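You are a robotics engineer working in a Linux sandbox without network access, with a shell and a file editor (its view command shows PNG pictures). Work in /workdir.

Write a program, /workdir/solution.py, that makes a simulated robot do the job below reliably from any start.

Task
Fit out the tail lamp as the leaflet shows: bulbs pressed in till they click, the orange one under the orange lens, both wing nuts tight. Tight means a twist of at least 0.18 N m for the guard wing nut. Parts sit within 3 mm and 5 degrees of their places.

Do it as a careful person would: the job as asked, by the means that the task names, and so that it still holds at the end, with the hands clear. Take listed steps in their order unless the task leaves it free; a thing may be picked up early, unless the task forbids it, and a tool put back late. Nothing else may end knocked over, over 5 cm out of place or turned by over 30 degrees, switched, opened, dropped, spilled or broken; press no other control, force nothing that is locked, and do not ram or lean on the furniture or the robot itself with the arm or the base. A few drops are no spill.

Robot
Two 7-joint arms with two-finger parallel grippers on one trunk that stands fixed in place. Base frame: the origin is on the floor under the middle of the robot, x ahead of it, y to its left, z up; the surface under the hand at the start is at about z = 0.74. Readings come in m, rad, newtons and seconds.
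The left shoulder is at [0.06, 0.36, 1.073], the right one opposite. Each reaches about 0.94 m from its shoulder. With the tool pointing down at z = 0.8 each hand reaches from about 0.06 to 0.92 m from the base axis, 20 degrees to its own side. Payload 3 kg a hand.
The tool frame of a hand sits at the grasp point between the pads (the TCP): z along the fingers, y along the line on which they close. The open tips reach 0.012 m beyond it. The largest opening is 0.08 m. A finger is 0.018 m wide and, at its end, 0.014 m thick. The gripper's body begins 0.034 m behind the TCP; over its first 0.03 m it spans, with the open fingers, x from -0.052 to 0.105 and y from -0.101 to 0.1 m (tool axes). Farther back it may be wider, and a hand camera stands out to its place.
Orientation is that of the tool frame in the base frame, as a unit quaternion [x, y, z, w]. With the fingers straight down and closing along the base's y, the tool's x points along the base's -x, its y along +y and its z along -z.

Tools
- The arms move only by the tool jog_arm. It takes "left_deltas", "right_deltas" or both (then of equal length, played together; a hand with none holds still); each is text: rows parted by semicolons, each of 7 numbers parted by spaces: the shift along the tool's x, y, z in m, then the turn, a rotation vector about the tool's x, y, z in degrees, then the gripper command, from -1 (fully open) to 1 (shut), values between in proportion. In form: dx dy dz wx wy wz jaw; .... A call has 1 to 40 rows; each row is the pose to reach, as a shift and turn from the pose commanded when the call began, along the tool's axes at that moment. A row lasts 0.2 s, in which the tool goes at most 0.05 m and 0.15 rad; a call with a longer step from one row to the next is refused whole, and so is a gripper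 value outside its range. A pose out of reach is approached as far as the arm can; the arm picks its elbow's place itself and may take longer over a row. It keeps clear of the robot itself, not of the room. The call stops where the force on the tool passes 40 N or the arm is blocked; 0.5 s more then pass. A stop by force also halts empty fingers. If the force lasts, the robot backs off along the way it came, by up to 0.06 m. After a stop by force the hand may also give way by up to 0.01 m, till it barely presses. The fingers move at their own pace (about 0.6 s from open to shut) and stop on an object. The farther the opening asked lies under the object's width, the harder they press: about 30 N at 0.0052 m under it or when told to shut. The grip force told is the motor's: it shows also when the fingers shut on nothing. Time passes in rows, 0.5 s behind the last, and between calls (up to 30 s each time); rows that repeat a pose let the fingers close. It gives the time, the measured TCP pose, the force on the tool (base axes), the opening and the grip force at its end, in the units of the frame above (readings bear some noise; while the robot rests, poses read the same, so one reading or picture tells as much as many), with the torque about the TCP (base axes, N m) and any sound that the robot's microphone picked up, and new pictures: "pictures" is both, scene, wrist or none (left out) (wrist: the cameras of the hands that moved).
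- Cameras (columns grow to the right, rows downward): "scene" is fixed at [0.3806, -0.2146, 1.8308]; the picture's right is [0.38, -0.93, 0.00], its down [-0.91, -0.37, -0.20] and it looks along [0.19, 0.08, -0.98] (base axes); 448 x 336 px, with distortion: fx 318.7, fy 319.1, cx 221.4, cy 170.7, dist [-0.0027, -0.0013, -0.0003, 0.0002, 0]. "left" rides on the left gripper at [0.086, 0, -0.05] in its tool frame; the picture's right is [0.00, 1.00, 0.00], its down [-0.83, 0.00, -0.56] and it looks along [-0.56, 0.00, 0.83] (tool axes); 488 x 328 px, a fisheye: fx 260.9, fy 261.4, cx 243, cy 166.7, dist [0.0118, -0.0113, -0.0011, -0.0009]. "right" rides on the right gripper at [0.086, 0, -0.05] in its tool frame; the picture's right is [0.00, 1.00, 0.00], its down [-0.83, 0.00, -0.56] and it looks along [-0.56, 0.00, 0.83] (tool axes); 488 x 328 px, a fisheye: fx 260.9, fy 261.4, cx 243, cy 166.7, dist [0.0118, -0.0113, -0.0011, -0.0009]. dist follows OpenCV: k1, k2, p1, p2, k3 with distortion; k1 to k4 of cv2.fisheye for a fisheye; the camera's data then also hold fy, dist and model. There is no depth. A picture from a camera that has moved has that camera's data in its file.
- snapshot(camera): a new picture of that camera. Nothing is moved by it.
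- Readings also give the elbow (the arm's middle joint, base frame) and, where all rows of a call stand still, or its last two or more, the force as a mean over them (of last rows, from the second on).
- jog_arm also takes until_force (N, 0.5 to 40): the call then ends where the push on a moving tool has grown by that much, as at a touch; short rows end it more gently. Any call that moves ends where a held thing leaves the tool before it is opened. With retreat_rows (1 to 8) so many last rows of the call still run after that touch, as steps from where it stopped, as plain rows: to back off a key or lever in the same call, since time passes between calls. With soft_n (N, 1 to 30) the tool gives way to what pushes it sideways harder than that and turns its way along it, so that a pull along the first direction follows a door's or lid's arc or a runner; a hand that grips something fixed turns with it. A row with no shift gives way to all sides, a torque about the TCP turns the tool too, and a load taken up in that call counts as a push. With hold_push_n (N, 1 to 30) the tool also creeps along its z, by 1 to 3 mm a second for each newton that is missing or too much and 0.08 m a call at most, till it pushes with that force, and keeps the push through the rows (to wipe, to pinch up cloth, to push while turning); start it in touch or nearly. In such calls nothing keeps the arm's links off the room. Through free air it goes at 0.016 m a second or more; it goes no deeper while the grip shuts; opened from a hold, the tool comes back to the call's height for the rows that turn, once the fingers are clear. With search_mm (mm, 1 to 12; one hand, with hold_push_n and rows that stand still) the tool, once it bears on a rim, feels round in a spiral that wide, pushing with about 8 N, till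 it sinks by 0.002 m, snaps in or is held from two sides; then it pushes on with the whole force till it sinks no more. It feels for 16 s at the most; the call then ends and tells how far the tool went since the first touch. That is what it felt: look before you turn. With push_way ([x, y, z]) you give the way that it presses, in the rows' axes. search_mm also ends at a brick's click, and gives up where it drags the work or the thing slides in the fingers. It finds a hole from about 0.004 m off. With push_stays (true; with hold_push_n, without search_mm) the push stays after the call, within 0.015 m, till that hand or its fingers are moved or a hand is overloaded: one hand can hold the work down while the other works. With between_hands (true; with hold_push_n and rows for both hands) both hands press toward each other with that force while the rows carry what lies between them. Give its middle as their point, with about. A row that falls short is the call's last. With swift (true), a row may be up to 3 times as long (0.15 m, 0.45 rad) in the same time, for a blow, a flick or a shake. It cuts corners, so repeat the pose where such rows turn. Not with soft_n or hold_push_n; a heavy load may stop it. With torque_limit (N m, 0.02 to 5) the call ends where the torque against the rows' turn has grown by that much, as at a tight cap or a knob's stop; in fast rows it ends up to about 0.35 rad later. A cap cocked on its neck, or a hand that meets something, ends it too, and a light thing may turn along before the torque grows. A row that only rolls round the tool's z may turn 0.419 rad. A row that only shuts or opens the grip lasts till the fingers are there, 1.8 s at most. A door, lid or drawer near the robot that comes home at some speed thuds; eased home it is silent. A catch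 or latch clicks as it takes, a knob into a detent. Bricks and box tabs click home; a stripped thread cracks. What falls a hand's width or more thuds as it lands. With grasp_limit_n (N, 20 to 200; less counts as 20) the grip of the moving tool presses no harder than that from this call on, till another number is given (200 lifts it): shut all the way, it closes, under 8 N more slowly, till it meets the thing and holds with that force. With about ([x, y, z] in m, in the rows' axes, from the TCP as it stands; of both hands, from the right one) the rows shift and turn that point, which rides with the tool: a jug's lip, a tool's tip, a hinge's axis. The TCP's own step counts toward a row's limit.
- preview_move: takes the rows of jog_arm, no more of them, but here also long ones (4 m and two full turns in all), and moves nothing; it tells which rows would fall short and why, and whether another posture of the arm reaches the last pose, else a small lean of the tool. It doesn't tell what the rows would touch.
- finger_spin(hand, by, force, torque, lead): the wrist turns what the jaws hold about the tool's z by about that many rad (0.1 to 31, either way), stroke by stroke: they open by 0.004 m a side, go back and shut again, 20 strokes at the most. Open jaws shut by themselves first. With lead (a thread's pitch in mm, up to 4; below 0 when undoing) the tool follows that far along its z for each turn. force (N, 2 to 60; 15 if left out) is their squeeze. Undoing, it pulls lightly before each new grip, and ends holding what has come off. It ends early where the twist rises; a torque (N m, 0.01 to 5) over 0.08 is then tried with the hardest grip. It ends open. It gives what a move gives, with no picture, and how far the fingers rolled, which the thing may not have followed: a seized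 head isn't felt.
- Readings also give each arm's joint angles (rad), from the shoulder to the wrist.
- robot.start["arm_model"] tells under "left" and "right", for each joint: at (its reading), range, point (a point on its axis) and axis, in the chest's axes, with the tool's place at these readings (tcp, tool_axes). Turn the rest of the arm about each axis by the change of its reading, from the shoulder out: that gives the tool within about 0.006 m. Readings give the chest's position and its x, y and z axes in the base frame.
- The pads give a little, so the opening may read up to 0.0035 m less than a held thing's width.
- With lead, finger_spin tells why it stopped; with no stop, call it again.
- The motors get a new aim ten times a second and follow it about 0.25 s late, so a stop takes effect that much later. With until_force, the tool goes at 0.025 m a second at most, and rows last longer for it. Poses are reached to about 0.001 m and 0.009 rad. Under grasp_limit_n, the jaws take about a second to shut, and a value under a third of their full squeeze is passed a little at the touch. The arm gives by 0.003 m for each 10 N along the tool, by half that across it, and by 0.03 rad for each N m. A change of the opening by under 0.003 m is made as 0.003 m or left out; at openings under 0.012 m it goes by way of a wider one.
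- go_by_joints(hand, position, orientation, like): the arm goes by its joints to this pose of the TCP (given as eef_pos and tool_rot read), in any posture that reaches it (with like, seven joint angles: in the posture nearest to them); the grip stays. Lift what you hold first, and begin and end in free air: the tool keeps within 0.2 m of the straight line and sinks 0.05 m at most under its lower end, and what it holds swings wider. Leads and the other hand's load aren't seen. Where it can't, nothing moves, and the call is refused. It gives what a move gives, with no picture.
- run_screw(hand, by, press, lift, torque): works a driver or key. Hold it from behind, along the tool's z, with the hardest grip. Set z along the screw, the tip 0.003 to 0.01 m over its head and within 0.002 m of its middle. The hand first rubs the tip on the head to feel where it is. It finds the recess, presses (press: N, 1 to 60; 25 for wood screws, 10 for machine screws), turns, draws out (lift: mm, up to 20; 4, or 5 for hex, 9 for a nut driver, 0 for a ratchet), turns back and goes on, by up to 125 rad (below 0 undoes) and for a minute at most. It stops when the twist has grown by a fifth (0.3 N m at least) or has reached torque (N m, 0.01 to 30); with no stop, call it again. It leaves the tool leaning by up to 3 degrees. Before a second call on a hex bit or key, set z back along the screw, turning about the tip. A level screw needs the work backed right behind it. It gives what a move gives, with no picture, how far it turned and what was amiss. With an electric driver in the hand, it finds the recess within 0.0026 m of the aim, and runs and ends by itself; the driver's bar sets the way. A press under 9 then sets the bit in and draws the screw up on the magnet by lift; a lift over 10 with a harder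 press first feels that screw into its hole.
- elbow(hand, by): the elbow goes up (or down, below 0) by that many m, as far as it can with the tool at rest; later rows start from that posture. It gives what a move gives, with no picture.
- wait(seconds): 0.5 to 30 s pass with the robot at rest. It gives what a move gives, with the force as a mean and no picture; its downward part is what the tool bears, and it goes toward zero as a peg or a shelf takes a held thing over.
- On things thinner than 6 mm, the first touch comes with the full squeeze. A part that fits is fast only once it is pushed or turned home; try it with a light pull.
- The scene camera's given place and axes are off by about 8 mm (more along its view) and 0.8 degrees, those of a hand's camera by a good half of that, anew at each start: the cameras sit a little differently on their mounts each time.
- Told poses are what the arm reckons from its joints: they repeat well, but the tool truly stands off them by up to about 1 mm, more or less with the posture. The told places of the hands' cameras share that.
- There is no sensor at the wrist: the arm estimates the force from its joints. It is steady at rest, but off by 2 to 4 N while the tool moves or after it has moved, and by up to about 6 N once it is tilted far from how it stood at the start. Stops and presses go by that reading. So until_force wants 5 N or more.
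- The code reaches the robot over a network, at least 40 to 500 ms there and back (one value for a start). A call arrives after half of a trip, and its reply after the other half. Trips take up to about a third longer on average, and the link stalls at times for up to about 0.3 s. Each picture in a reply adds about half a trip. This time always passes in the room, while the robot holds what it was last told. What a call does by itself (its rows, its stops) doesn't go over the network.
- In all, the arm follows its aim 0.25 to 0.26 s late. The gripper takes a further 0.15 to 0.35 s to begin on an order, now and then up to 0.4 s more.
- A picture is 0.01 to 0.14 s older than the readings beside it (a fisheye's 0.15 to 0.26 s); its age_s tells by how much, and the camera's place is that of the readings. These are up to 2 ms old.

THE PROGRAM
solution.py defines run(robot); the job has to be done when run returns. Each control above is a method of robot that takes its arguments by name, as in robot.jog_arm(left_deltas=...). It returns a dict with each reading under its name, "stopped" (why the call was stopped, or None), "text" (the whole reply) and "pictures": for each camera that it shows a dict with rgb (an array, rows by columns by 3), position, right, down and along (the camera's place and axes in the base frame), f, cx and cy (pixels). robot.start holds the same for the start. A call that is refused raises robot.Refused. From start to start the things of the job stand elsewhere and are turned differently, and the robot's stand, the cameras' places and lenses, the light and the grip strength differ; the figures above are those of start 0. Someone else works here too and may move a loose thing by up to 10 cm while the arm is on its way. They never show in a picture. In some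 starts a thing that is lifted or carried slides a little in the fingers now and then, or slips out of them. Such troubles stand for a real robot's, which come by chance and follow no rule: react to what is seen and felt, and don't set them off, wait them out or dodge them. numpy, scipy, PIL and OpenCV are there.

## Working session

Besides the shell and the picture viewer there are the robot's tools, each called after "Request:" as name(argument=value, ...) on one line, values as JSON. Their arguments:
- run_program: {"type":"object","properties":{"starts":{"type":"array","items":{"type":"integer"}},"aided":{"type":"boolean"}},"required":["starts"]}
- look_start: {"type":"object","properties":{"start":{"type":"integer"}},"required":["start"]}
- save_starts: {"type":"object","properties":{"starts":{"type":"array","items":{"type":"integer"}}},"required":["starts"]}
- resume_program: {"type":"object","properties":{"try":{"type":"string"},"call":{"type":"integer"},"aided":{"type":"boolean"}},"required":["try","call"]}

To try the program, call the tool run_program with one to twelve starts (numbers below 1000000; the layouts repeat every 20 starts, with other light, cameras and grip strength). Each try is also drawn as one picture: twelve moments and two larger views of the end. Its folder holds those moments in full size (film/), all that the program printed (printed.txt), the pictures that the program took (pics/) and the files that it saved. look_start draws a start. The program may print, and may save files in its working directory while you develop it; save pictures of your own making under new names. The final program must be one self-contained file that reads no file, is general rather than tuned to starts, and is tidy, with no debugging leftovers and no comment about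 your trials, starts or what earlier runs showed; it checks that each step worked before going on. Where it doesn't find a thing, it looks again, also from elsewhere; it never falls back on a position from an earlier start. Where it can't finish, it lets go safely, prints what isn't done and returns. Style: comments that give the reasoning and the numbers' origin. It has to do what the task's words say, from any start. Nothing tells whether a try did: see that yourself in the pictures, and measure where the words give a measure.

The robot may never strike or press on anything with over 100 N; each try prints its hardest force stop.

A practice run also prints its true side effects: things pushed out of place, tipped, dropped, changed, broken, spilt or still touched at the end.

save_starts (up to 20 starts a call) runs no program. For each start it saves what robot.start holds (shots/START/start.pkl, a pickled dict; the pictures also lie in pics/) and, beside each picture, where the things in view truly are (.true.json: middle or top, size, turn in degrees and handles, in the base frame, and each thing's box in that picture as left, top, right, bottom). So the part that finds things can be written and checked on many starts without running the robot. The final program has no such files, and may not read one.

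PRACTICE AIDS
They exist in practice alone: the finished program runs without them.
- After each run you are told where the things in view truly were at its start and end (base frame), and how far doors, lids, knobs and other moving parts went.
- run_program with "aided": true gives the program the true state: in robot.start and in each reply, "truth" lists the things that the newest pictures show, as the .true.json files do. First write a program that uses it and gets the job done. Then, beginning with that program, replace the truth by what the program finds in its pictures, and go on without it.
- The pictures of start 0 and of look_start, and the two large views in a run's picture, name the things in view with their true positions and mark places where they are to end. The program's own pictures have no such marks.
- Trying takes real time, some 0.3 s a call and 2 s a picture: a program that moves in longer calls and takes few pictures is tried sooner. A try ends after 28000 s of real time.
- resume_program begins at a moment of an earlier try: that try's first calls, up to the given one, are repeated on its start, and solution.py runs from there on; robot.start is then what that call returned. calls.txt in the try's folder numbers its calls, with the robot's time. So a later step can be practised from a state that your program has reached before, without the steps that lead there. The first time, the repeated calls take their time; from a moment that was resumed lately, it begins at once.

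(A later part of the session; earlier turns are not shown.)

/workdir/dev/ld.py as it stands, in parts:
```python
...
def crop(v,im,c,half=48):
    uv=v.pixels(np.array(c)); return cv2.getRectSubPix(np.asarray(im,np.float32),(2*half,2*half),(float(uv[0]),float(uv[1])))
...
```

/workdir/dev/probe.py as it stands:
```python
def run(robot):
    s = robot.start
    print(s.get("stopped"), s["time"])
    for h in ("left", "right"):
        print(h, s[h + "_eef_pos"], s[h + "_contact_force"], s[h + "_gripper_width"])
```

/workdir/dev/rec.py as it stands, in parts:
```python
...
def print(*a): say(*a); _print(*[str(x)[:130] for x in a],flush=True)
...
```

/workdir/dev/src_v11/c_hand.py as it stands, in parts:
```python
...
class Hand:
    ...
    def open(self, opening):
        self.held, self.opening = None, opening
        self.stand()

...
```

Request:
resume_program(try="048_start60", call=702)

```text
start 60: the program ran to its end; ended at 1215 s after 0 calls; force stops 0; side effects: lamp nut0 is still touched; picture: runs/057_start60/film.png
truly, at the start (base frame, m): lamp guard middle [0.82, -0.03, 0.771], turned -90.0 degrees; reflector bowl middle [0.64, -0.378, 0.763], turned 157.0 degrees; orange lens middle [0.703, -0.076, 0.767], turned -7.0 degrees; reflector bowl middle [0.543, -0.421, 0.761], turned -39.0 degrees; red lens middle [0.703, 0.155, 0.767], turned 168.0 degrees; reflector bowl middle [0.759, -0.262, 0.763], turned 90.0 degrees; red lens middle [0.715, -0.18, 0.767], turned -90.0 degrees; reflector bowl middle [0.764, -0.407, 0.763], turned 115.0 degrees; white lens middle [0.715, 0.02, 0.767], turned -90.0 degrees; orange bulb middle [0.624, 0.402, 0.75], turned 88.0 degrees; clear bulb middle [0.496, 0.086, 0.75], turned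 -85.0 degrees; clear bulb middle [0.557, 0.239, 0.762], turned -154.0 degrees; clear bulb middle [0.519, 0.232, 0.75], turned 114.0 degrees; guard wing nut middle [0.686, 0.269, 0.759], turned 113.0 degrees; guard wing nut middle [0.732, 0.249, 0.759], turned 8.0 degrees; tail lamp housing middle [0.599, -0.024, 0.782], turned -90.0 degrees
truly, at the end (base frame, m): lamp guard middle [0.602, -0.031, 0.814], turned -90.0 degrees; orange lens middle [0.602, 0.096, 0.801], turned -51.0 degrees; red lens middle [0.603, -0.073, 0.801], turned 158.0 degrees; red lens middle [0.603, 0.012, 0.801], turned -88.0 degrees; white lens middle [0.602, -0.156, 0.801], turned -89.0 degrees; guard wing nut middle [0.602, 0.146, 0.809], turned -168.0 degrees; guard wing nut middle [0.723, 0.133, 0.759], turned -102.0 degrees; tail lamp housing middle [0.598, -0.024, 0.782], turned -90.0 degrees; tail lamp job board middle [0.705, -0.03, 0.751], turned -90.0 degrees; tail lamp leaflet middle [0.985, -0.03, 0.873], turned -90.0 degrees
None 1215.0
left [0.6017, 0.1458, 0.8263] [0.0, 3.6, 0.9] 0.0025
right [0.4203, -0.4438, 0.9997] [-0.3, 1.3, 0.2] 0.041
```

Request:
resume_program(try="048_start60", call=707)

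```text
start 60: the program ran to its end; ended at 1226 s after 0 calls; force stops 0; side effects: lamp housing is still touched; picture: runs/058_start60/film.png
truly, at the start (base frame, m): lamp guard middle [0.82, -0.03, 0.771], turned -90.0 degrees; reflector bowl middle [0.64, -0.378, 0.763], turned 157.0 degrees; orange lens middle [0.703, -0.076, 0.767], turned -7.0 degrees; reflector bowl middle [0.543, -0.421, 0.761], turned -39.0 degrees; red lens middle [0.703, 0.155, 0.767], turned 168.0 degrees; reflector bowl middle [0.759, -0.262, 0.763], turned 90.0 degrees; red lens middle [0.715, -0.18, 0.767], turned -90.0 degrees; reflector bowl middle [0.764, -0.407, 0.763], turned 115.0 degrees; white lens middle [0.715, 0.02, 0.767], turned -90.0 degrees; orange bulb middle [0.624, 0.402, 0.75], turned 88.0 degrees; clear bulb middle [0.496, 0.086, 0.75], turned -85.0 degrees; clear bulb middle [0.557, 0.239, 0.762], turned -154.0 degrees; clear bulb middle [0.519, 0.232, 0.75], turned 114.0 degrees; guard wing nut middle [0.686, 0.269, 0.759], turned 113.0 degrees; guard wing nut middle [0.732, 0.249, 0.759], turned 8.0 degrees; tail lamp housing middle [0.599, -0.024, 0.782], turned -90.0 degrees
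truly, at the end (base frame, m): lamp guard middle [0.602, -0.031, 0.814], turned -90.0 degrees; orange lens middle [0.602, 0.096, 0.801], turned -51.0 degrees; red lens middle [0.603, -0.073, 0.801], turned 158.0 degrees; red lens middle [0.603, 0.012, 0.801], turned -88.0 degrees; white lens middle [0.602, -0.156, 0.801], turned -89.0 degrees; guard wing nut middle [0.602, 0.146, 0.809], turned 13.0 degrees; guard wing nut middle [0.723, 0.133, 0.759], turned -102.0 degrees; tail lamp housing middle [0.598, -0.024, 0.782], turned -90.0 degrees; tail lamp job board middle [0.705, -0.03, 0.751], turned -90.0 degrees; tail lamp leaflet middle [0.985, -0.03, 0.873], turned -90.0 degrees
None 1225.9
left [0.602, 0.1459, 0.8223] [-0.5, 6.3, -0.3] 0.0053
right [0.4203, -0.4438, 0.9997] [0.2, -0.1, 2.0] 0.041
```

```bash
cd /workdir && cp dev/solution_048.py solution.py
```

```text
(no output)
```

```bash
cd /workdir && cp dev/probe.py solution.py
```

```text
(no output)
```

Request:
resume_program(try="048_start60", call=738)

```text
start 60: the program ran to its end; ended at 1274 s after 0 calls; force stops 0; side effects: none; picture: runs/059_start60/film.png
truly, at the start (base frame, m): lamp guard middle [0.82, -0.03, 0.771], turned -90.0 degrees; reflector bowl middle [0.64, -0.378, 0.763], turned 157.0 degrees; orange lens middle [0.703, -0.076, 0.767], turned -7.0 degrees; reflector bowl middle [0.543, -0.421, 0.761], turned -39.0 degrees; red lens middle [0.703, 0.155, 0.767], turned 168.0 degrees; reflector bowl middle [0.759, -0.262, 0.763], turned 90.0 degrees; red lens middle [0.715, -0.18, 0.767], turned -90.0 degrees; reflector bowl middle [0.764, -0.407, 0.763], turned 115.0 degrees; white lens middle [0.715, 0.02, 0.767], turned -90.0 degrees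; orange bulb middle [0.624, 0.402, 0.75], turned 88.0 degrees; clear bulb middle [0.496, 0.086, 0.75], turned -85.0 degrees; clear bulb middle [0.557, 0.239, 0.762], turned -154.0 degrees; clear bulb middle [0.519, 0.232, 0.75], turned 114.0 degrees; guard wing nut middle [0.686, 0.269, 0.759], turned 113.0 degrees; guard wing nut middle [0.732, 0.249, 0.759], turned 8.0 degrees; tail lamp housing middle [0.599, -0.024, 0.782], turned -90.0 degrees
truly, at the end (base frame, m): lamp guard middle [0.602, -0.031, 0.814], turned -90.0 degrees; orange lens middle [0.602, 0.095, 0.801], turned -49.0 degrees; red lens middle [0.602, -0.073, 0.801], turned 158.0 degrees; red lens middle [0.603, 0.012, 0.801], turned -88.0 degrees; white lens middle [0.603, -0.156, 0.801], turned -89.0 degrees; guard wing nut middle [0.602, 0.146, 0.808], turned -160.0 degrees; guard wing nut middle [0.723, 0.133, 0.759], turned -102.0 degrees; tail lamp housing middle [0.598, -0.025, 0.782], turned -90.0 degrees; tail lamp job board middle [0.705, -0.03, 0.751], turned -90.0 degrees; tail lamp leaflet middle [0.985, -0.03, 0.873], turned -90.0 degrees
None 1273.6
left [0.603, 0.1452, 0.8344] [-0.4, 2.2, -2.2] 0.0133
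right [0.4204, -0.4437, 0.9997] [0.2, 0.1, 0.1] 0.041
```

Request:
resume_program(try="048_start60", call=740)

```text
start 60: the program ran to its end; ended at 1277 s after 0 calls; force stops 1, the hardest at 58 N; side effects: lamp housing is still touched; picture: runs/060_start60/film.png
truly, at the start (base frame, m): lamp guard middle [0.82, -0.03, 0.771], turned -90.0 degrees; reflector bowl middle [0.64, -0.378, 0.763], turned 157.0 degrees; orange lens middle [0.703, -0.076, 0.767], turned -7.0 degrees; reflector bowl middle [0.543, -0.421, 0.761], turned -39.0 degrees; red lens middle [0.703, 0.155, 0.767], turned 168.0 degrees; reflector bowl middle [0.759, -0.262, 0.763], turned 90.0 degrees; red lens middle [0.715, -0.18, 0.767], turned -90.0 degrees; reflector bowl middle [0.764, -0.407, 0.763], turned 115.0 degrees; white lens middle [0.715, 0.02, 0.767], turned -90.0 degrees; orange bulb middle [0.624, 0.402, 0.75], turned 88.0 degrees; clear bulb middle [0.496, 0.086, 0.75], turned -85.0 degrees; clear bulb middle [0.557, 0.239, 0.762], turned -154.0 degrees; clear bulb middle [0.519, 0.232, 0.75], turned 114.0 degrees; guard wing nut middle [0.686, 0.269, 0.759], turned 113.0 degrees; guard wing nut middle [0.732, 0.249, 0.759], turned 8.0 degrees; tail lamp housing middle [0.599, -0.024, 0.782], turned -90.0 degrees
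truly, at the end (base frame, m): lamp guard middle [0.602, -0.029, 0.814], turned -90.0 degrees; orange lens middle [0.602, 0.096, 0.801], turned -50.0 degrees; red lens middle [0.603, -0.072, 0.801], turned 158.0 degrees; red lens middle [0.603, 0.012, 0.801], turned -88.0 degrees; white lens middle [0.603, -0.156, 0.801], turned -89.0 degrees; guard wing nut middle [0.602, 0.146, 0.808], turned -162.0 degrees; guard wing nut middle [0.723, 0.133, 0.759], turned -102.0 degrees; tail lamp housing middle [0.598, -0.025, 0.782], turned -90.0 degrees; tail lamp job board middle [0.705, -0.03, 0.751], turned -90.0 degrees; tail lamp leaflet middle [0.985, -0.03, 0.873], turned -90.0 degrees
None 1277.2
left [0.6019, 0.1456, 0.8235] [-2.2, 4.3, -0.9] 0.0053
right [0.4203, -0.4438, 0.9997] [0.6, -0.2, 0.5] 0.041
```

```bash
cd /workdir && cp dev/solution_048.py solution.py
```

```text
(no output)
```

```bash
cd /workdir && cp dev/probe.py solution.py
```

```text
(no output)
```

Request:
resume_program(try="048_start60", call=739)

```text
start 60: the program ran to its end; ended at 1276 s after 0 calls; force stops 1, the hardest at 58 N; side effects: none; picture: runs/061_start60/film.png
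truly, at the start (base frame, m): lamp guard middle [0.82, -0.03, 0.771], turned -90.0 degrees; reflector bowl middle [0.64, -0.378, 0.763], turned 157.0 degrees; orange lens middle [0.703, -0.076, 0.767], turned -7.0 degrees; reflector bowl middle [0.543, -0.421, 0.761], turned -39.0 degrees; red lens middle [0.703, 0.155, 0.767], turned 168.0 degrees; reflector bowl middle [0.759, -0.262, 0.763], turned 90.0 degrees; red lens middle [0.715, -0.18, 0.767], turned -90.0 degrees; reflector bowl middle [0.764, -0.407, 0.763], turned 115.0 degrees; white lens middle [0.715, 0.02, 0.767], turned -90.0 degrees; orange bulb middle [0.624, 0.402, 0.75], turned 88.0 degrees; clear bulb middle [0.496, 0.086, 0.75], turned -85.0 degrees; clear bulb middle [0.557, 0.239, 0.762], turned -154.0 degrees; clear bulb middle [0.519, 0.232, 0.75], turned 114.0 degrees; guard wing nut middle [0.686, 0.269, 0.759], turned 113.0 degrees; guard wing nut middle [0.732, 0.249, 0.759], turned 8.0 degrees; tail lamp housing middle [0.599, -0.024, 0.782], turned -90.0 degrees
truly, at the end (base frame, m): lamp guard middle [0.602, -0.029, 0.814], turned -90.0 degrees; orange lens middle [0.602, 0.096, 0.801], turned -50.0 degrees; red lens middle [0.603, -0.072, 0.801], turned 158.0 degrees; red lens middle [0.603, 0.012, 0.801], turned -88.0 degrees; white lens middle [0.603, -0.156, 0.801], turned -89.0 degrees; guard wing nut middle [0.602, 0.146, 0.808], turned -160.0 degrees; guard wing nut middle [0.723, 0.133, 0.759], turned -102.0 degrees; tail lamp housing middle [0.598, -0.025, 0.782], turned -90.0 degrees; tail lamp job board middle [0.705, -0.03, 0.751], turned -90.0 degrees; tail lamp leaflet middle [0.985, -0.03, 0.873], turned -90.0 degrees
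stopped in row 6 (left hand): the force on the tool passed its limit at 58 N (the readings are from after the stop); the commanded pose is now the measured one 1275.8
left [0.602, 0.1451, 0.8236] [-2.5, 3.8, -1.7] 0.0131
right [0.4204, -0.4438, 0.9998] [0.7, -0.4, 0.5] 0.041
```

```bash
cd /workdir && cp dev/solution_048.py solution.py; grep -E "shut|roll|on seat" runs/051_start60/log.txt | awk -F']' '$1+0>=0' | sed -n '/on seat/,$p' | cut -c1-140 | head -120
```

```text
[ 1025 1432]     on seat ([-0.1, -0.7, 5.8], 'yaw', 89, 'wing nut at [0.6026 0.1463 0.8128] tilt 1 m0.73 roll 0')
[ 1035 1442]     shut left 0.0026 22.4 z 0.8276 F [1.2, 3.0, -0.3]
[ 1037 1457]       roll 76 z 0.8274 ff 22.3 w 0.0026 Tz 0.04 [-1.1, 4.0, 3.7]
[ 1045 1472]     shut left 0.0026 19.8 z 0.8281 F [-1.9, 4.1, 0.2]
[ 1048 1498]       roll 180 z 0.8276 ff 20.6 w 0.0026 Tz 0.04 [-2.2, 3.6, 3.5]
[ 1056 1515]     shut left 0.0029 21.3 z 0.8264 F [-1.3, 5.5, 1.8]
[ 1058 1539]       roll 180 z 0.8259 ff 20.8 w 0.0029 Tz -0.08 [-2.1, 4.5, 0.9]
[ 1066 1554]     shut left 0.0027 19.2 z 0.8269 F [-1.9, 3.9, -0.2]
[ 1069 1575]       roll 179 z 0.8264 ff 19.7 w 0.0027 Tz 0.09 [2.3, 7.2, -1.8]
[ 1077 1594]     shut left 0.0026 26.3 z 0.8255 F [-0.1, 1.2, 0.4]
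[ 1080 1615]       roll 180 z 0.8250 ff 26.5 w 0.0026 Tz 0.07 [3.8, 4.5, 1.2]
[ 1087 1627]     shut left 0.0029 26.2 z 0.8251 F [-0.5, 2.6, -0.4]
[ 1090 1655]       roll 179 z 0.8249 ff 26.3 w 0.0027 Tz -0.1 [-1.6, 2.0, -0.6]
[ 1097 1671]     shut left 0.0023 26.2 z 0.8256 F [-1.1, 4.4, 0.6]
[ 1100 1693]       roll 180 z 0.8252 ff 25.8 w 0.0023 Tz 0.01 [0.3, 4.5, -0.9]
[ 1108 1709]     shut left 0.0025 25.8 z 0.8259 F [-1.8, 5.3, 0.7]
[ 1111 1732]       roll 179 z 0.8254 ff 25.8 w 0.0023 Tz -0.04 [-1.8, 4.1, 1.3]
[ 1118 1744]     shut left 0.0025 25.8 z 0.8254 F [-0.4, 1.2, -0.6]
[ 1122 1778]       roll 180 z 0.8249 ff 26.2 w 0.0023 Tz -0.03 [-2.0, 4.4, -0.7]
[ 1130 1816]     shut left 0.0053 20.6 z 0.8221 F [-2.3, 4.3, -1.4]
[ 1132 1849]       roll 26 z 0.8222 ff 20.5 w 0.0053 Tz -0.03 [0.2, 2.5, 0.3]
[ 1134 1869]       roll 26 z 0.8224 ff 21.3 w 0.0053 Tz -0.05 [0.5, -1.4, 0.8]
[ 1135 1887]       roll 26 z 0.8226 ff 20.6 w 0.0055 Tz 0.14 [3.3, 1.5, -2.5]
[ 1136 1907]       roll 26 z 0.8229 ff 20.5 w 0.0055 Tz 0.07 [3.2, 3.2, -1.0]
[ 1137 1925]       roll 26 z 0.8231 ff 21.0 w 0.0055 Tz -0.02 [0.8, 1.7, -0.6]
[ 1140 1955]       roll 26 z 0.8233 ff 20.5 w 0.0053 Tz -0.04 [0.0, 1.3, 0.8]
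[ 1141 1974]       roll 26 z 0.8232 ff 20.7 w 0.0053 Tz 0.03 [0.6, 1.0, 2.3]
[ 1149 2001]     shut left 0.0053 21.2 z 0.8226 F [0.4, 1.7, 1.2]
[ 1150 2020]       roll 26 z 0.8226 ff 21.0 w 0.0053 Tz 0.13 [-2.7, 4.2, 1.8]
[ 1152 2041]       roll 26 z 0.8226 ff 20.5 w 0.0053 Tz 0.0 [-0.2, 2.4, 0.0]
[ 1153 2060]       roll 26 z 0.8226 ff 21.6 w 0.0055 Tz -0.08 [-2.4, 0.1, -1.0]
[ 1154 2079]       roll 26 z 0.8226 ff 21.3 w 0.0055 Tz -0.02 [-0.2, 2.2, -0.9]
[ 1156 2100]       roll 26 z 0.8227 ff 21.3 w 0.0055 Tz 0.04 [-5.1, 4.2, 1.2]
[ 1157 2118]       roll 26 z 0.8227 ff 20.8 w 0.0053 Tz 0.0 [-5.6, 4.4, 0.7]
[ 1158 2137]       roll 26 z 0.8227 ff 21.1 w 0.0053 Tz 0.04 [-4.6, 3.8, 0.5]
[ 1167 2174]     shut left 0.0053 21.1 z 0.8223 F [-2.5, 4.0, 1.5]
[ 1168 2192]       roll 26 z 0.8223 ff 21.4 w 0.0053 Tz 0.08 [-0.1, 4.7, 1.0]
[ 1170 2211]       roll 26 z 0.8223 ff 20.6 w 0.0053 Tz 0.09 [1.3, 5.6, -0.3]
[ 1171 2229]       roll 26 z 0.8223 ff 21.5 w 0.0055 Tz 0.14 [-1.5, 6.1, 0.9]
[ 1172 2246]       roll 26 z 0.8224 ff 21.5 w 0.0055 Tz -0.02 [-0.9, 2.9, 0.7]
[ 1173 2264]       roll 26 z 0.8224 ff 21.2 w 0.0055 Tz 0.01 [-1.2, 2.7, -1.2]
[ 1175 2281]       roll 26 z 0.8225 ff 21.1 w 0.0053 Tz -0.08 [-0.1, 2.2, -1.3]
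[ 1176 2299]       roll 26 z 0.8226 ff 21.6 w 0.0053 Tz 0.09 [-1.9, 5.5, 0.8]
[ 1183 2344]     shut left 0.0053 23.1 z 0.8207 F [-1.7, 4.5, -0.8]
[ 1185 2364]       roll 26 z 0.8208 ff 23.1 w 0.0053 Tz 0.03 [-1.1, 5.9, 1.8]
[ 1186 2382]       roll 26 z 0.8209 ff 22.7 w 0.0053 Tz -0.12 [-0.7, 7.0, 0.0]
[ 1187 2400]       roll 26 z 0.8211 ff 23.1 w 0.0055 Tz -0.01 [-1.4, 4.7, -0.7]
[ 1188 2417]       roll 26 z 0.8212 ff 23.3 w 0.0055 Tz 0.11 [-1.6, 2.3, -1.0]
[ 1190 2432]       roll 26 z 0.8212 ff 23.2 w 0.0055 Tz 0.02 [-1.4, 1.7, -2.1]
[ 1191 2448]       roll 26 z 0.8212 ff 23.2 w 0.0055 Tz 0.1 [-3.1, 3.7, 1.5]
[ 1192 2464]       roll 26 z 0.8212 ff 22.9 w 0.0053 Tz 0.11 [-3.4, 4.3, 0.3]
[ 1200 2513]     shut left 0.0053 22.4 z 0.8208 F [1.6, 6.0, -0.1]
[ 1202 2530]       roll 26 z 0.8208 ff 22.5 w 0.0055 Tz 0.15 [-2.8, 4.1, 0.5]
[ 1203 2546]       roll 26 z 0.8208 ff 22.6 w 0.0055 Tz 0.15 [-2.0, 5.8, 0.5]
[ 1204 2564]       roll 26 z 0.8209 ff 22.8 w 0.0055 Tz 0.18 [-0.6, 3.8, 1.3]
[ 1206 2580]       roll 26 z 0.8209 ff 23.2 w 0.0057 Tz 0.31 [-2.2, 6.3, -1.1]
[ 1207 2594]       roll 26 z 0.8213 ff 25.2 w 0.0064 Tz 0.44 [-3.1, 4.8, 0.7]
[ 1208 2606]       roll 26 z 0.8213 ff 26.3 w 0.0097 Tz 0.54 [-4.2, 3.8, -2.2]
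[ 1219 2632]     on seat ([-0.7, -0.4, -0.8], 'yaw', 59, 'wing nut at [0.602  0.1466 0.8062] tilt 2 m0.77 roll -1')
[ 1225 2638]   inspect left ['wing nut at [0.6859 0.2693 0.7589] tilt 90 m0.88 roll -18']
[ 1237 2659]     shut left 0.0159 25.8 z 0.7649 F [-0.5, 2.8, 4.0]
[ 1258 2698]   inspect left ['wing nut at [0.7356 0.175  0.7589] tilt 90 m0.87 roll -20']
[ 1271 2718]     shut left 0.0166 25.8 z 0.7659 F [0.3, 3.8, 4.1]
[ 1294 2750]     shut right 0.0309 26.0 z 0.8536 F [0.3, -0.2, -0.8]
[ 1320 2781]   inspect right ['wing nut at [ 0.7282 -0.2322  0.7615] tilt 0 m0.79 roll -0']
[ 1329 2790]     shut right 0.0133 26.1 z 0.7658 F [-0.2, 1.0, 0.0]
[ 1349 2830]     on seat ([-0.1, 1.6, 6.1], 'yaw', 88, 'wing nut at [ 0.6026 -0.2054  0.8131] tilt 1 m0.68 roll -1')
[ 1361 2841]     shut right 0.0025 26.3 z 0.8274 F [-0.2, 1.6, 0.8]
[ 1364 2864]       roll 127 z 0.8273 ff 26.1 w 0.0023 Tz 0.02 [-0.1, -0.5, 5.5]
[ 1372 2882]     shut right 0.0025 26.5 z 0.8275 F [-0.5, -1.1, 0.2]
[ 1375 2907]       roll 180 z 0.8266 ff 25.9 w 0.0023 Tz -0.06 [-0.7, 1.7, 4.9]
[ 1383 2921]     shut right 0.0025 25.9 z 0.8270 F [-0.8, -0.4, 1.1]
[ 1386 2941]       roll 180 z 0.8265 ff 26.1 w 0.0023 Tz 0.0 [-0.9, -0.4, 1.5]
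[ 1394 2955]     shut right 0.0025 25.5 z 0.8261 F [0.0, 1.8, 0.7]
[ 1398 2984]       roll 180 z 0.8257 ff 25.7 w 0.0023 Tz -0.11 [0.2, -0.2, 0.3]
[ 1406 2999]     shut right 0.0023 25.9 z 0.8257 F [-0.4, 0.7, 0.4]
[ 1410 3027]       roll 180 z 0.8253 ff 25.6 w 0.0023 Tz -0.05 [1.1, 1.6, -2.1]
[ 1418 3040]     shut right 0.0023 25.9 z 0.8255 F [-0.1, 1.1, 0.7]
[ 1421 3062]       roll 180 z 0.8251 ff 26.0 w 0.0023 Tz 0.01 [4.2, 1.1, -0.7]
[ 1428 3077]     shut right 0.0025 26.1 z 0.8250 F [-0.5, 0.8, 0.9]
[ 1431 3097]       roll 179 z 0.8246 ff 26.0 w 0.0025 Tz -0.09 [0.5, 3.1, -0.7]
[ 1439 3109]     shut right 0.0025 26.4 z 0.8259 F [0.4, -1.3, 0.9]
[ 1441 3130]       roll 180 z 0.8253 ff 26.0 w 0.0025 Tz 0.05 [1.9, -2.0, 1.4]
[ 1449 3143]     shut right 0.0025 25.4 z 0.8253 F [0.8, -1.2, 0.5]
[ 1452 3165]       roll 180 z 0.8249 ff 26.0 w 0.0025 Tz 0.03 [0.4, -1.4, -0.5]
[ 1459 3185]     shut right 0.0053 19.5 z 0.8219 F [0.1, 0.7, 1.1]
[ 1461 3202]       roll 26 z 0.8219 ff 19.6 w 0.0055 Tz 0.03 [-0.8, 1.4, -0.1]
[ 1462 3218]       roll 26 z 0.8218 ff 19.8 w 0.0055 Tz -0.01 [-0.2, -0.4, -0.9]
[ 1463 3234]       roll 26 z 0.8218 ff 19.9 w 0.0055 Tz -0.05 [0.4, 0.8, 0.1]
[ 1464 3249]       roll 26 z 0.8218 ff 19.9 w 0.0055 Tz 0.01 [-0.2, 0.2, 0.2]
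[ 1466 3266]       roll 26 z 0.8217 ff 20.4 w 0.0055 Tz -0.02 [-0.1, 1.7, 0.0]
[ 1467 3282]       roll 26 z 0.8217 ff 19.8 w 0.0055 Tz 0.08 [1.1, 0.1, 0.4]
[ 1468 3300]       roll 26 z 0.8217 ff 20.1 w 0.0055 Tz 0.04 [0.0, 2.2, 1.3]
[ 1476 3324]     shut right 0.0053 20.9 z 0.8223 F [1.5, -2.1, 0.4]
[ 1477 3344]       roll 26 z 0.8223 ff 21.0 w 0.0055 Tz 0.07 [0.2, -0.2, 0.5]
[ 1478 3361]       roll 26 z 0.8222 ff 21.0 w 0.0055 Tz -0.06 [0.2, 0.1, 0.5]
[ 1480 3377]       roll 26 z 0.8222 ff 21.3 w 0.0055 Tz 0.05 [-0.1, -1.9, 1.2]
[ 1481 3392]       roll 26 z 0.8221 ff 19.9 w 0.0055 Tz 0.16 [0.1, 0.1, 1.4]
[ 1482 3408]       roll 26 z 0.8221 ff 20.3 w 0.0055 Tz 0.18 [1.6, 1.1, -0.6]
[ 1484 3424]       roll 26 z 0.8221 ff 20.5 w 0.0055 Tz 0.32 [-0.1, 0.6, -0.1]
[ 1485 3438]       roll 26 z 0.8220 ff 20.9 w 0.0055 Tz 0.12 [-1.7, -0.3, 0.1]
[ 1493 3461]     shut right 0.0053 20.4 z 0.8221 F [-0.2, 0.3, -0.2]
[ 1494 3476]       roll 26 z 0.8220 ff 20.8 w 0.0055 Tz 0.19 [0.4, 1.1, 1.2]
[ 1495 3490]       roll 26 z 0.8220 ff 20.8 w 0.0055 Tz 0.08 [0.1, 0.9, 1.1]
[ 1496 3504]       roll 26 z 0.8219 ff 21.3 w 0.0055 Tz 0.16 [1.2, -1.6, 0.0]
[ 1498 3520]       roll 26 z 0.8219 ff 20.6 w 0.0055 Tz 0.27 [0.3, 0.3, 0.0]
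[ 1499 3535]       roll 26 z 0.8219 ff 20.2 w 0.0055 Tz 0.28 [-1.3, -1.0, 0.5]
[ 1500 3549]       roll 26 z 0.8221 ff 20.8 w 0.0055 Tz 0.23 [0.0, 2.1, 0.7]
[ 1502 3561]       roll 26 z 0.8221 ff 20.8 w 0.0056 Tz 0.14 [-0.1, 1.5, 0.6]
[ 1510 3581]     shut right 0.0055 20.7 z 0.8206 F [-0.9, 0.9, 0.7]
[ 1511 3595]       roll 26 z 0.8206 ff 21.9 w 0.0057 Tz 0.36 [1.4, -0.8, 0.5]
[ 1512 3607]       roll 26 z 0.8205 ff 23.6 w 0.0064 Tz 0.39 [0.5, -0.2, 0.9]
[ 1514 3622]       roll 26 z 0.8205 ff 19.4 w 0.0107 Tz 0.52 [-0.8, -0.9, 0.9]
[ 1523 3635]     on seat ([-0.6, 1.5, -0.1], 'yaw', 88, 'wing nut at [ 0.6021 -0.2055  0.8069] tilt 1 m0.62 roll -1')
```

```bash
cd /workdir && grep -n -B2 -A14 "^GUARD\b\|^NUT\b" src/bb_parts.py | cut -c1-170; grep -n "SEATS" -A6 src/d_lamp.py src/e_bench.py | head -50; ls runs/061_start60 runs/061_start60/film
```

```text
82-BOWL = round_kind("bowl", 4, "mirror", [(turned((29, 11)), 1), (turned((11.5, -9)), 0)],
83-                  [block((-29, 29), (-29, 29), (-11, 11), 29)], 0.011, -0.5)
84:GUARD = Kind("guard", 1, "grey", "grey", guard_pieces(),
85-             [block((-40, 40), (-188, 188), (-19, -17), 12), block((-7, 7), (-140, 140), (-17, 19))],
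86-             [(np.eye(3), 0.019)], range(-90, 90, 3), [], grip=60)
87-# A nut lies on its body and one wing tip, rolled by 18 degrees, or on both tips, or stands on its base.
88:NUT = Kind("wing nut", 2, "brass", "brass", [(turned((6.9, -9.5), (6.9, 0)), 1), (wing(1), 1), (wing(-1), 1)],
89-           [block((-7, 7), (-7, 7), (-9.5, 0), 7), block((-16, 16), (-1.5, 1.5), (-5, 9.5))],
90-           [(turn(X, 90) @ turn(Z, roll), 0.007) for roll in (-18, 18)]
91-           + [(turn(X, 120), 0.006), (np.eye(3), 0.0095)], range(0, 360, 20),
92-           [turn(Z, 36), turn(Z, -36), turn(X, 45), turn(X, -45), turn(Y, 45), turn(Y, -45), turn(X, 90),
93-            turn(X, -90), turn(Z, 90)])
94-# The housing on its label plate; the frame's origin is in its top.
95-LAMP_BODY = Kind("lamp", 1, "not wood", "not wood", slab(42, 190, 14, (-36, 0)) + bar((-56, 50), 194, (-38, -33)),
96-                 [], [], range(1), [])
97-BULBS, LENSES = (ORANGE_BULB, CLEAR_BULB), (ORANGE_LENS, RED_LENS, WHITE_LENS)
98-KINDS = (RED_LENS, ORANGE_LENS, GUARD, WHITE_LENS, BOWL, ORANGE_BULB, CLEAR_BULB, NUT)  # the plainest first
99-
100-
101-@dataclass(eq=False)
102-class Part:
src/e_bench.py:18:SEATS = {ORANGE_BULB: (SOCKET_YS[:1], 0.787), CLEAR_BULB: (SOCKET_YS[1:], 0.787), BOWL: (SOCKET_YS, 0.773),
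src/e_bench.py-19-         ORANGE_LENS: (SOCKET_YS[:1], 0.801), RED_LENS: (SOCKET_YS[1:3], 0.801), WHITE_LENS: (SOCKET_YS[3:], 0.801),
src/e_bench.py-20-         GUARD: ((0,), 0.814), NUT: ((STUD_Y, -STUD_Y), 0.807)}
src/e_bench.py-21-
src/e_bench.py-22-GOOD_MATCH = 0.5  # a wrong pose can share one side of the true outline, but hardly more than half of it
src/e_bench.py-23-MAP_STEP = 2.5 * MM  # of the maps in which parts are searched
src/e_bench.py-24-
--
src/e_bench.py:56:        ys, z = SEATS[kind]
src/e_bench.py-57-        seats = [Part(kind, self.lamp.at(0, y, z), self.lamp.axes @ turn(Z, 90 if kind in BULBS else 0)) for y in ys]
src/e_bench.py-58-        return [seat for seat in seats
src/e_bench.py-59-                if not any(p.kind is kind and level_distance(p.centre, seat.centre) < 0.02 for p in self.fitted)]
src/e_bench.py-60-
src/e_bench.py-61-    def seat(self, kind):
src/e_bench.py-62-        return self.free_seats(kind)[0]
runs/061_start60:
calls.txt
film
film.png
printed.txt
solution.py

runs/061_start60/film:
00_1271s.png
01_1271s.png
02_1271s.png
03_1271s.png
04_1271s.png
05_1271s.png
06_1276s.png
07_1276s.png
08_1276s.png
09_1276s.png
10_1276s.png
11_1276s.png
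```

View /workdir/runs/061_start60/film.png

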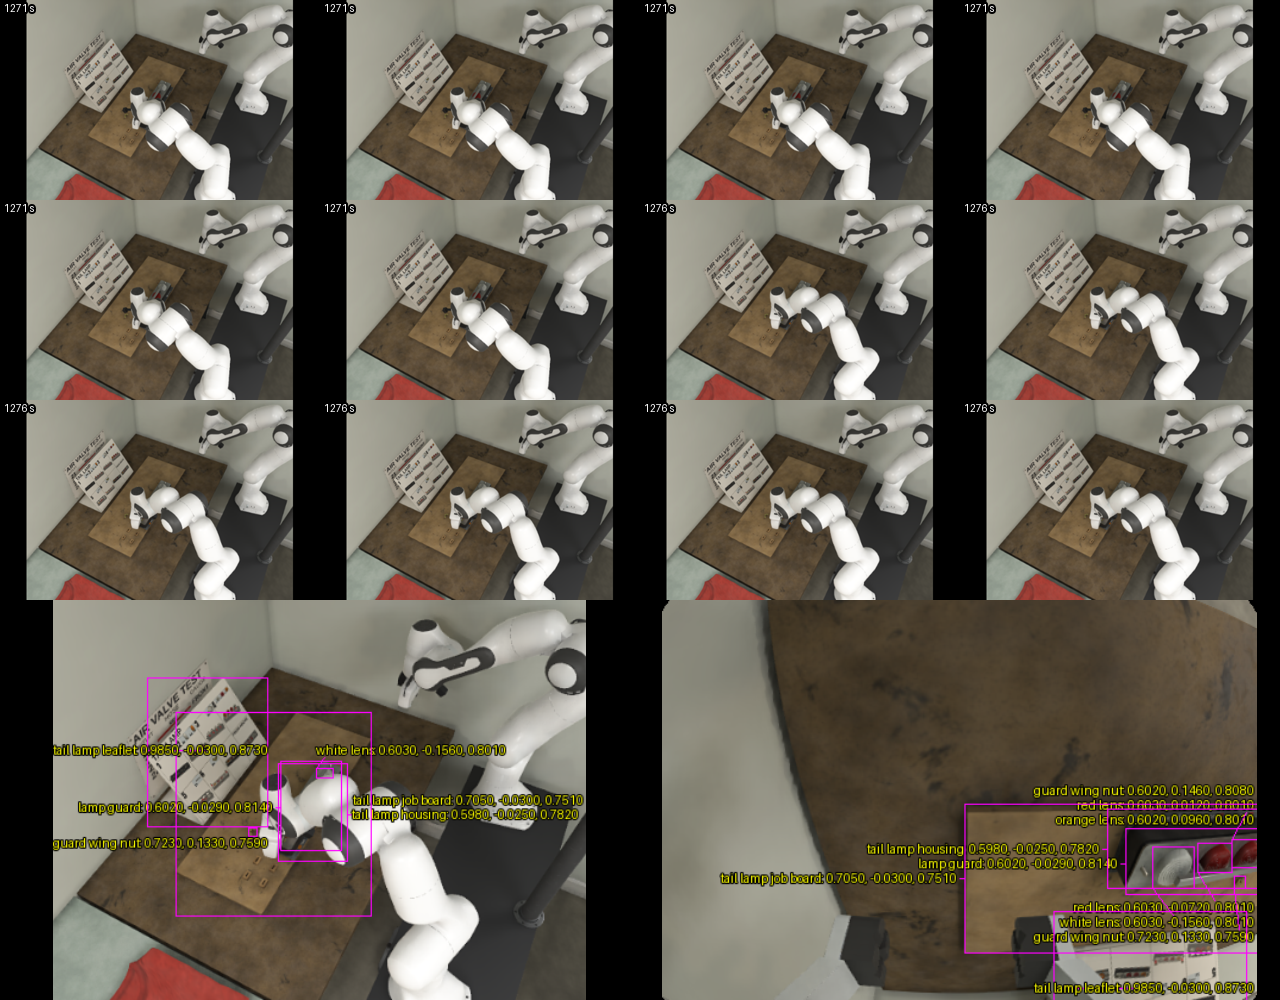

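```bash
cd /workdir && cat > solution.py <<'E'
import numpy as np
def run(robot):
    s = robot.start
    print(s.get("stopped"), s["time"])
    for h in ("left", "right"):
        print(h, s[h + "_eef_pos"], s[h + "_tool_rot"], np.degrees(s[h + "_joint angles"]).round(), s[h + "_elbow"], s[h + "_contact_force"])
    print(s["text"][-400:])
    robot.snapshot(camera="scene"); robot.snapshot(camera="left")
E
cp solution.py dev/probe2.py; awk '$1>=640 && $1<=712' runs/051_start60/joints.txt | cut -c1-150
```

```text
640 1100 l 10 [0.602 0.146 0.825] j [ -10.   33.   31.  118.  -29.   36. -126.] el [0.29 0.36 1.3 ] []
641 1101 l 1 [0.603 0.145 0.826] j [ -10.   33.   31.  118.  -28.   36. -126.] el [0.29 0.36 1.3 ] []
642 1104 l 11 [0.602 0.147 0.838] j [ 22.  26.  -0. 120.   1.  34.  34.] el [0.26 0.28 1.32] []
643 1106 l 6 [0.602 0.146 0.826] j [ 22.  28.  -1. 120.   0.  32.  34.] el [0.26 0.28 1.31] []
644 1108 l 1 [0.602 0.146 0.826] j [ 22.  28.  -1. 120.  -0.  32.  34.] el [0.26 0.28 1.31] []
645 1111 l 10 [0.603 0.146 0.825] j [ -12.   33.   33.  118.  -31.   36. -125.] el [0.3  0.36 1.3 ] []
646 1112 l 1 [0.603 0.145 0.826] j [ -12.   33.   33.  118.  -31.   37. -125.] el [0.3  0.36 1.3 ] []
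647 1115 l 11 [0.602 0.146 0.837] j [ 20.  26.   1. 120.  -1.  34.  36.] el [0.26 0.28 1.32] []
648 1117 l 6 [0.602 0.146 0.825] j [ 20.  28.   1. 120.  -1.  32.  35.] el [0.27 0.28 1.31] []
649 1118 l 1 [0.602 0.147 0.825] j [ 20.  28.   1. 120.  -1.  32.  35.] el [0.27 0.28 1.31] []
650 1122 l 10 [0.602 0.147 0.825] j [ -13.   34.   34.  118.  -32.   37. -124.] el [0.3  0.37 1.3 ] []
651 1124 l 1 [0.603 0.146 0.825] j [ -13.   34.   34.  118.  -32.   37. -124.] el [0.3  0.37 1.3 ] []
652 1127 l 11 [0.602 0.145 0.834] j [ 19.  27.   2. 120.  -2.  33.  36.] el [0.26 0.28 1.32] []
653 1129 l 6 [0.602 0.146 0.824] j [ 19.  28.   2. 120.  -2.  32.  36.] el [0.27 0.28 1.31] []
654 1130 l 1 [0.602 0.147 0.822] j [ 19.  28.   2. 120.  -2.  32.  36.] el [0.27 0.28 1.31] []
655 1132 l 3 [0.602 0.147 0.822] j [ 14.  28.   7. 120.  -6.  32.  13.] el [0.27 0.29 1.31] []
656 1134 l 3 [0.602 0.147 0.822] j [ 10.  29.  12. 120. -11.  32. -10.] el [0.28 0.31 1.31] []
657 1135 l 3 [0.602 0.147 0.823] j [  5.  29.  17. 120. -15.  33. -32.] el [0.28 0.32 1.31] []
658 1136 l 3 [0.602 0.147 0.823] j [ -0.  30.  21. 120. -20.  33. -55.] el [0.29 0.33 1.31] []
659 1137 l 3 [0.602 0.146 0.823] j [ -5.  32.  26. 119. -24.  34. -78.] el [0.29 0.34 1.3 ] []
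660 1140 l 3 [0.602 0.146 0.823] j [ -10.   33.   31.  119.  -28.   36. -101.] el [0.29 0.36 1.3 ] []
661 1141 l 3 [0.602 0.147 0.823] j [ -14.   34.   35.  118.  -33.   37. -123.] el [0.3  0.37 1.3 ] []
662 1142 l 1 [0.602 0.146 0.822] j [ -14.   35.   35.  118.  -33.   37. -123.] el [0.3  0.37 1.3 ] []
663 1145 l 11 [0.602 0.146 0.834] j [ 19.  27.   3. 120.  -2.  33.  37.] el [0.26 0.29 1.32] []
664 1147 l 6 [0.602 0.146 0.823] j [ 18.  28.   3. 120.  -3.  32.  36.] el [0.27 0.29 1.31] []
665 1149 l 1 [0.602 0.147 0.823] j [ 18.  28.   3. 120.  -3.  32.  36.] el [0.27 0.29 1.31] []
666 1150 l 3 [0.602 0.146 0.823] j [ 14.  29.   8. 120.  -7.  32.  14.] el [0.27 0.3  1.31] []
667 1152 l 3 [0.602 0.146 0.823] j [  8.  29.  13. 120. -11.  32.  -9.] el [0.28 0.31 1.31] []
668 1153 l 3 [0.602 0.146 0.823] j [  4.  30.  17. 120. -16.  33. -32.] el [0.28 0.32 1.31] []
669 1154 l 3 [0.602 0.146 0.823] j [ -1.  31.  22. 119. -20.  34. -55.] el [0.29 0.33 1.31] []
670 1156 l 3 [0.602 0.146 0.823] j [ -6.  32.  27. 119. -25.  35. -78.] el [0.29 0.35 1.3 ] []
671 1157 l 3 [0.602 0.146 0.823] j [ -10.   33.   31.  119.  -29.   36. -100.] el [0.3  0.36 1.3 ] []
672 1158 l 3 [0.602 0.147 0.823] j [ -15.   35.   36.  118.  -34.   37. -123.] el [0.3  0.37 1.29] []
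673 1160 l 1 [0.602 0.147 0.823] j [ -15.   35.   36.  118.  -34.   37. -123.] el [0.3  0.37 1.29] []
674 1163 l 11 [0.603 0.145 0.834] j [ 18.  27.   3. 120.  -3.  33.  37.] el [0.26 0.29 1.32] []
675 1165 l 6 [0.602 0.146 0.822] j [ 18.  28.   3. 120.  -3.  32.  37.] el [0.27 0.29 1.31] []
676 1167 l 1 [0.602 0.146 0.822] j [ 18.  28.   4. 120.  -3.  32.  36.] el [0.27 0.29 1.31] []
677 1168 l 3 [0.602 0.146 0.822] j [ 13.  29.   8. 120.  -8.  32.  13.] el [0.28 0.3  1.31] []
678 1170 l 3 [0.602 0.146 0.822] j [  8.  29.  13. 120. -12.  32.  -9.] el [0.28 0.31 1.31] []
679 1171 l 3 [0.602 0.147 0.822] j [  3.  30.  18. 120. -16.  33. -32.] el [0.28 0.32 1.31] []
680 1172 l 3 [0.602 0.146 0.822] j [ -2.  31.  23. 119. -21.  34. -54.] el [0.29 0.34 1.31] []
681 1173 l 3 [0.602 0.146 0.822] j [ -6.  32.  27. 119. -25.  35. -77.] el [0.29 0.35 1.3 ] []
682 1175 l 3 [0.602 0.146 0.822] j [ -11.   33.   32.  119.  -30.   35. -100.] el [0.3  0.36 1.3 ] []
683 1176 l 3 [0.601 0.146 0.823] j [ -15.   35.   36.  118.  -34.   37. -123.] el [0.3  0.37 1.29] []
684 1177 l 1 [0.602 0.146 0.823] j [ -15.   35.   36.  118.  -34.   37. -123.] el [0.3  0.38 1.29] []
685 1180 l 11 [0.603 0.146 0.834] j [ 17.  27.   4. 120.  -3.  33.  37.] el [0.26 0.29 1.32] []
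686 1182 l 6 [0.603 0.145 0.823] j [ 17.  28.   4. 120.  -3.  32.  37.] el [0.27 0.29 1.31] []
687 1183 l 1 [0.602 0.146 0.821] j [ 18.  29.   4. 120.  -4.  32.  37.] el [0.27 0.29 1.31] []
688 1185 l 3 [0.602 0.146 0.821] j [ 13.  29.   9. 120.  -8.  32.  14.] el [0.28 0.3  1.31] []
689 1186 l 3 [0.602 0.146 0.821] j [  8.  29.  13. 120. -13.  32.  -8.] el [0.28 0.31 1.31] []
690 1187 l 3 [0.602 0.146 0.821] j [  1.  30.  19. 120. -18.  33. -30.] el [0.28 0.33 1.31] []
691 1188 l 3 [0.602 0.146 0.821] j [ -3.  31.  24. 119. -22.  34. -53.] el [0.29 0.34 1.3 ] []
692 1190 l 3 [0.602 0.146 0.821] j [ -8.  32.  29. 119. -27.  35. -76.] el [0.29 0.35 1.3 ] []
693 1191 l 3 [0.602 0.146 0.821] j [-12.  34.  33. 118. -32.  36. -98.] el [0.3  0.36 1.3 ] []
694 1192 l 3 [0.602 0.146 0.821] j [ -16.   36.   37.  118.  -36.   38. -121.] el [0.3  0.38 1.29] []
695 1194 l 1 [0.602 0.146 0.821] j [ -16.   36.   37.  118.  -36.   38. -121.] el [0.3  0.38 1.29] []
696 1197 l 11 [0.603 0.146 0.834] j [ 16.  27.   5. 120.  -4.  33.  39.] el [0.27 0.29 1.32] []
697 1199 l 6 [0.603 0.145 0.824] j [ 16.  28.   5. 120.  -5.  32.  38.] el [0.27 0.29 1.31] []
698 1200 l 1 [0.603 0.147 0.821] j [ 16.  29.   5. 120.  -5.  32.  38.] el [0.27 0.29 1.31] []
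699 1202 l 3 [0.602 0.146 0.821] j [ 11.  29.  10. 120.  -9.  32.  16.] el [0.28 0.3  1.31] []
700 1203 l 3 [0.602 0.146 0.821] j [  6.  30.  15. 119. -14.  33.  -7.] el [0.28 0.31 1.31] []
701 1204 l 3 [0.602 0.146 0.821] j [  2.  30.  19. 119. -18.  33. -30.] el [0.29 0.33 1.31] []
702 1206 l 3 [0.602 0.146 0.821] j [ -3.  31.  24. 119. -22.  34. -52.] el [0.29 0.34 1.3 ] []
703 1207 l 3 [0.602 0.146 0.821] j [ -7.  32.  28. 119. -27.  35. -75.] el [0.29 0.35 1.3 ] []
704 1208 l 3 [0.602 0.145 0.821] j [-12.  34.  33. 118. -31.  36. -98.] el [0.3  0.36 1.3 ] []
705 1210 l 1 [0.603 0.146 0.822] j [-12.  34.  33. 118. -32.  36. -99.] el [0.3  0.36 1.3 ] []
706 1212 l 4 [0.603 0.146 0.862] j [ -16.   30.   38.  119.  -28.   40. -101.] el [0.28 0.37 1.32] []
707 1213 l 2 [0.602 0.145 0.877] j [ -17.   28.   39.  119.  -27.   41. -102.] el [0.27 0.37 1.32] []
708 1216 l 99 [0.603 0.145 0.881] j [ 23.  21.  -1. 120.   1.  38. -45.] el [0.24 0.29 1.34] []
710 1219 l 99 [0.604 0.147 0.881] j [ 22.  21.  -1. 120.   1.  39.  45.] el [0.24 0.29 1.34] []
712 1221 l 99 [0.687 0.269 0.833] j [  8.  34.  -0. 108.   1.  38.  44.] el [0.3  0.33 1.29] []
```

Request:
resume_program(try="048_start60", call=738)

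```text
start 60: the program ran to its end; ended at 1274 s after 2 calls; force stops 0; side effects: none; picture: runs/062_start60/film.png
truly, at the start (base frame, m): lamp guard middle [0.82, -0.03, 0.771], turned -90.0 degrees; reflector bowl middle [0.64, -0.378, 0.763], turned 157.0 degrees; orange lens middle [0.703, -0.076, 0.767], turned -7.0 degrees; reflector bowl middle [0.543, -0.421, 0.761], turned -39.0 degrees; red lens middle [0.703, 0.155, 0.767], turned 168.0 degrees; reflector bowl middle [0.759, -0.262, 0.763], turned 90.0 degrees; red lens middle [0.715, -0.18, 0.767], turned -90.0 degrees; reflector bowl middle [0.764, -0.407, 0.763], turned 115.0 degrees; white lens middle [0.715, 0.02, 0.767], turned -90.0 degrees; orange bulb middle [0.624, 0.402, 0.75], turned 88.0 degrees; clear bulb middle [0.496, 0.086, 0.75], turned -85.0 degrees; clear bulb middle [0.557, 0.239, 0.762], turned -154.0 degrees; clear bulb middle [0.519, 0.232, 0.75], turned 114.0 degrees; guard wing nut middle [0.686, 0.269, 0.759], turned 113.0 degrees; guard wing nut middle [0.732, 0.249, 0.759], turned 8.0 degrees; tail lamp housing middle [0.599, -0.024, 0.782], turned -90.0 degrees
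truly, at the end (base frame, m): lamp guard middle [0.602, -0.031, 0.814], turned -90.0 degrees; orange lens middle [0.602, 0.095, 0.801], turned -49.0 degrees; red lens middle [0.602, -0.073, 0.801], turned 158.0 degrees; red lens middle [0.603, 0.012, 0.801], turned -88.0 degrees; white lens middle [0.603, -0.156, 0.801], turned -89.0 degrees; guard wing nut middle [0.602, 0.146, 0.808], turned -160.0 degrees; guard wing nut middle [0.723, 0.133, 0.759], turned -102.0 degrees; tail lamp housing middle [0.598, -0.025, 0.782], turned -90.0 degrees; tail lamp job board middle [0.705, -0.03, 0.751], turned -90.0 degrees; tail lamp leaflet middle [0.985, -0.03, 0.873], turned -90.0 degrees
None 1273.6
left [0.603, 0.1452, 0.8344] [-0.116, 0.993, 0.002, 0.001] [ 18.  27.   4. 120.  -4.  33.  37.] [0.265, 0.2892, 1.3169] [-0.4, 2.2, -2.2]
right [0.4204, -0.4437, 0.9997] [-0.001, 1.0, 0.0, 0.001] [-12. -26.  -1. 156.  -0.  49. -13.] [-0.0029, -0.3472, 1.3931] [0.2, 0.1, 0.1]
orce: [0.2, 0.1, 0.1]
right_wrist_torque: [0.13, 0.19, -0.08]
right_gripper_width: 0.041
right_finger_force: 0.0
right_joint angles: [-0.218, -0.452, -0.01, 2.73, -0.005, 0.862, -0.227]
right_elbow: [-0.0029, -0.3472, 1.3931]
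left joints allow a turn about the tool's z of: [4.887, -2.094]
chest position: [-0.0, -0.0001, 1.0731]
chest axes: [[1.0, 0.0, -0.0001], [0.0, 1.0, 0.0], [0.0001, 0.0, 1.0]]
```

Request:
resume_program(try="048_start60", call=739)

```text
start 60: the program ran to its end; ended at 1276 s after 2 calls; force stops 1, the hardest at 58 N; side effects: none; picture: runs/063_start60/film.png
truly, at the start (base frame, m): lamp guard middle [0.82, -0.03, 0.771], turned -90.0 degrees; reflector bowl middle [0.64, -0.378, 0.763], turned 157.0 degrees; orange lens middle [0.703, -0.076, 0.767], turned -7.0 degrees; reflector bowl middle [0.543, -0.421, 0.761], turned -39.0 degrees; red lens middle [0.703, 0.155, 0.767], turned 168.0 degrees; reflector bowl middle [0.759, -0.262, 0.763], turned 90.0 degrees; red lens middle [0.715, -0.18, 0.767], turned -90.0 degrees; reflector bowl middle [0.764, -0.407, 0.763], turned 115.0 degrees; white lens middle [0.715, 0.02, 0.767], turned -90.0 degrees; orange bulb middle [0.624, 0.402, 0.75], turned 88.0 degrees; clear bulb middle [0.496, 0.086, 0.75], turned -85.0 degrees; clear bulb middle [0.557, 0.239, 0.762], turned -154.0 degrees; clear bulb middle [0.519, 0.232, 0.75], turned 114.0 degrees; guard wing nut middle [0.686, 0.269, 0.759], turned 113.0 degrees; guard wing nut middle [0.732, 0.249, 0.759], turned 8.0 degrees; tail lamp housing middle [0.599, -0.024, 0.782], turned -90.0 degrees
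truly, at the end (base frame, m): lamp guard middle [0.602, -0.029, 0.814], turned -90.0 degrees; orange lens middle [0.602, 0.096, 0.801], turned -50.0 degrees; red lens middle [0.603, -0.072, 0.801], turned 158.0 degrees; red lens middle [0.603, 0.012, 0.801], turned -88.0 degrees; white lens middle [0.603, -0.156, 0.801], turned -89.0 degrees; guard wing nut middle [0.602, 0.146, 0.808], turned -160.0 degrees; guard wing nut middle [0.723, 0.133, 0.759], turned -102.0 degrees; tail lamp housing middle [0.598, -0.025, 0.782], turned -90.0 degrees; tail lamp job board middle [0.705, -0.03, 0.751], turned -90.0 degrees; tail lamp leaflet middle [0.985, -0.03, 0.873], turned -90.0 degrees
stopped in row 6 (left hand): the force on the tool passed its limit at 58 N (the readings are from after the stop); the commanded pose is now the measured one 1275.8
left [0.602, 0.1451, 0.8236] [-0.107, 0.994, -0.002, 0.002] [ 17.  28.   4. 120.  -4.  32.  36.] [0.27, 0.2892, 1.3129] [-2.5, 3.8, -1.7]
right [0.4204, -0.4438, 0.9998] [-0.001, 1.0, 0.0, 0.001] [-12. -26.  -1. 156.  -0.  49. -13.] [-0.0029, -0.3472, 1.3931] [0.7, -0.4, 0.5]
[-0.0029, -0.3472, 1.3931]
left joints allow a turn about the tool's z of: [4.887, -2.094]
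chest position: [0.0001, -0.0001, 1.0731]
chest axes: [[1.0, 0.0, -0.0002], [0.0, 1.0, 0.0], [0.0002, 0.0, 1.0]]
stops so far: 1, the hardest at 58 N
stopped in row 6 (left hand): the force on the tool passed its limit at 58 N (the readings are from after the stop); the commanded pose is now the measured one
```

```bash
cd /workdir && cp dev/solution_048.py solution.py; ls runs | tail -3; ls runs/06[23]_start60/pics
```

```text
061_start60
062_start60
063_start60
runs/062_start60/pics:
808_scene.json
808_scene.png
809_left.json
809_left.png

runs/063_start60/pics:
809_scene.json
809_scene.png
810_left.json
810_left.png
```

```bash
cd /workdir && python3 -c "
from PIL import Image
a=Image.open('runs/062_start60/pics/809_left.png').crop((124,130,364,328)).resize((720,594),Image.LANCZOS);b=Image.open('runs/063_start60/pics/810_left.png').crop((124,130,364,328)).resize((720,594),Image.LANCZOS)
c=Image.new('RGB',(1440,594));c.paste(a,(0,0));c.paste(b,(720,0));c.save('/tmp/stop58.png')"
```

```text
(no output)
```

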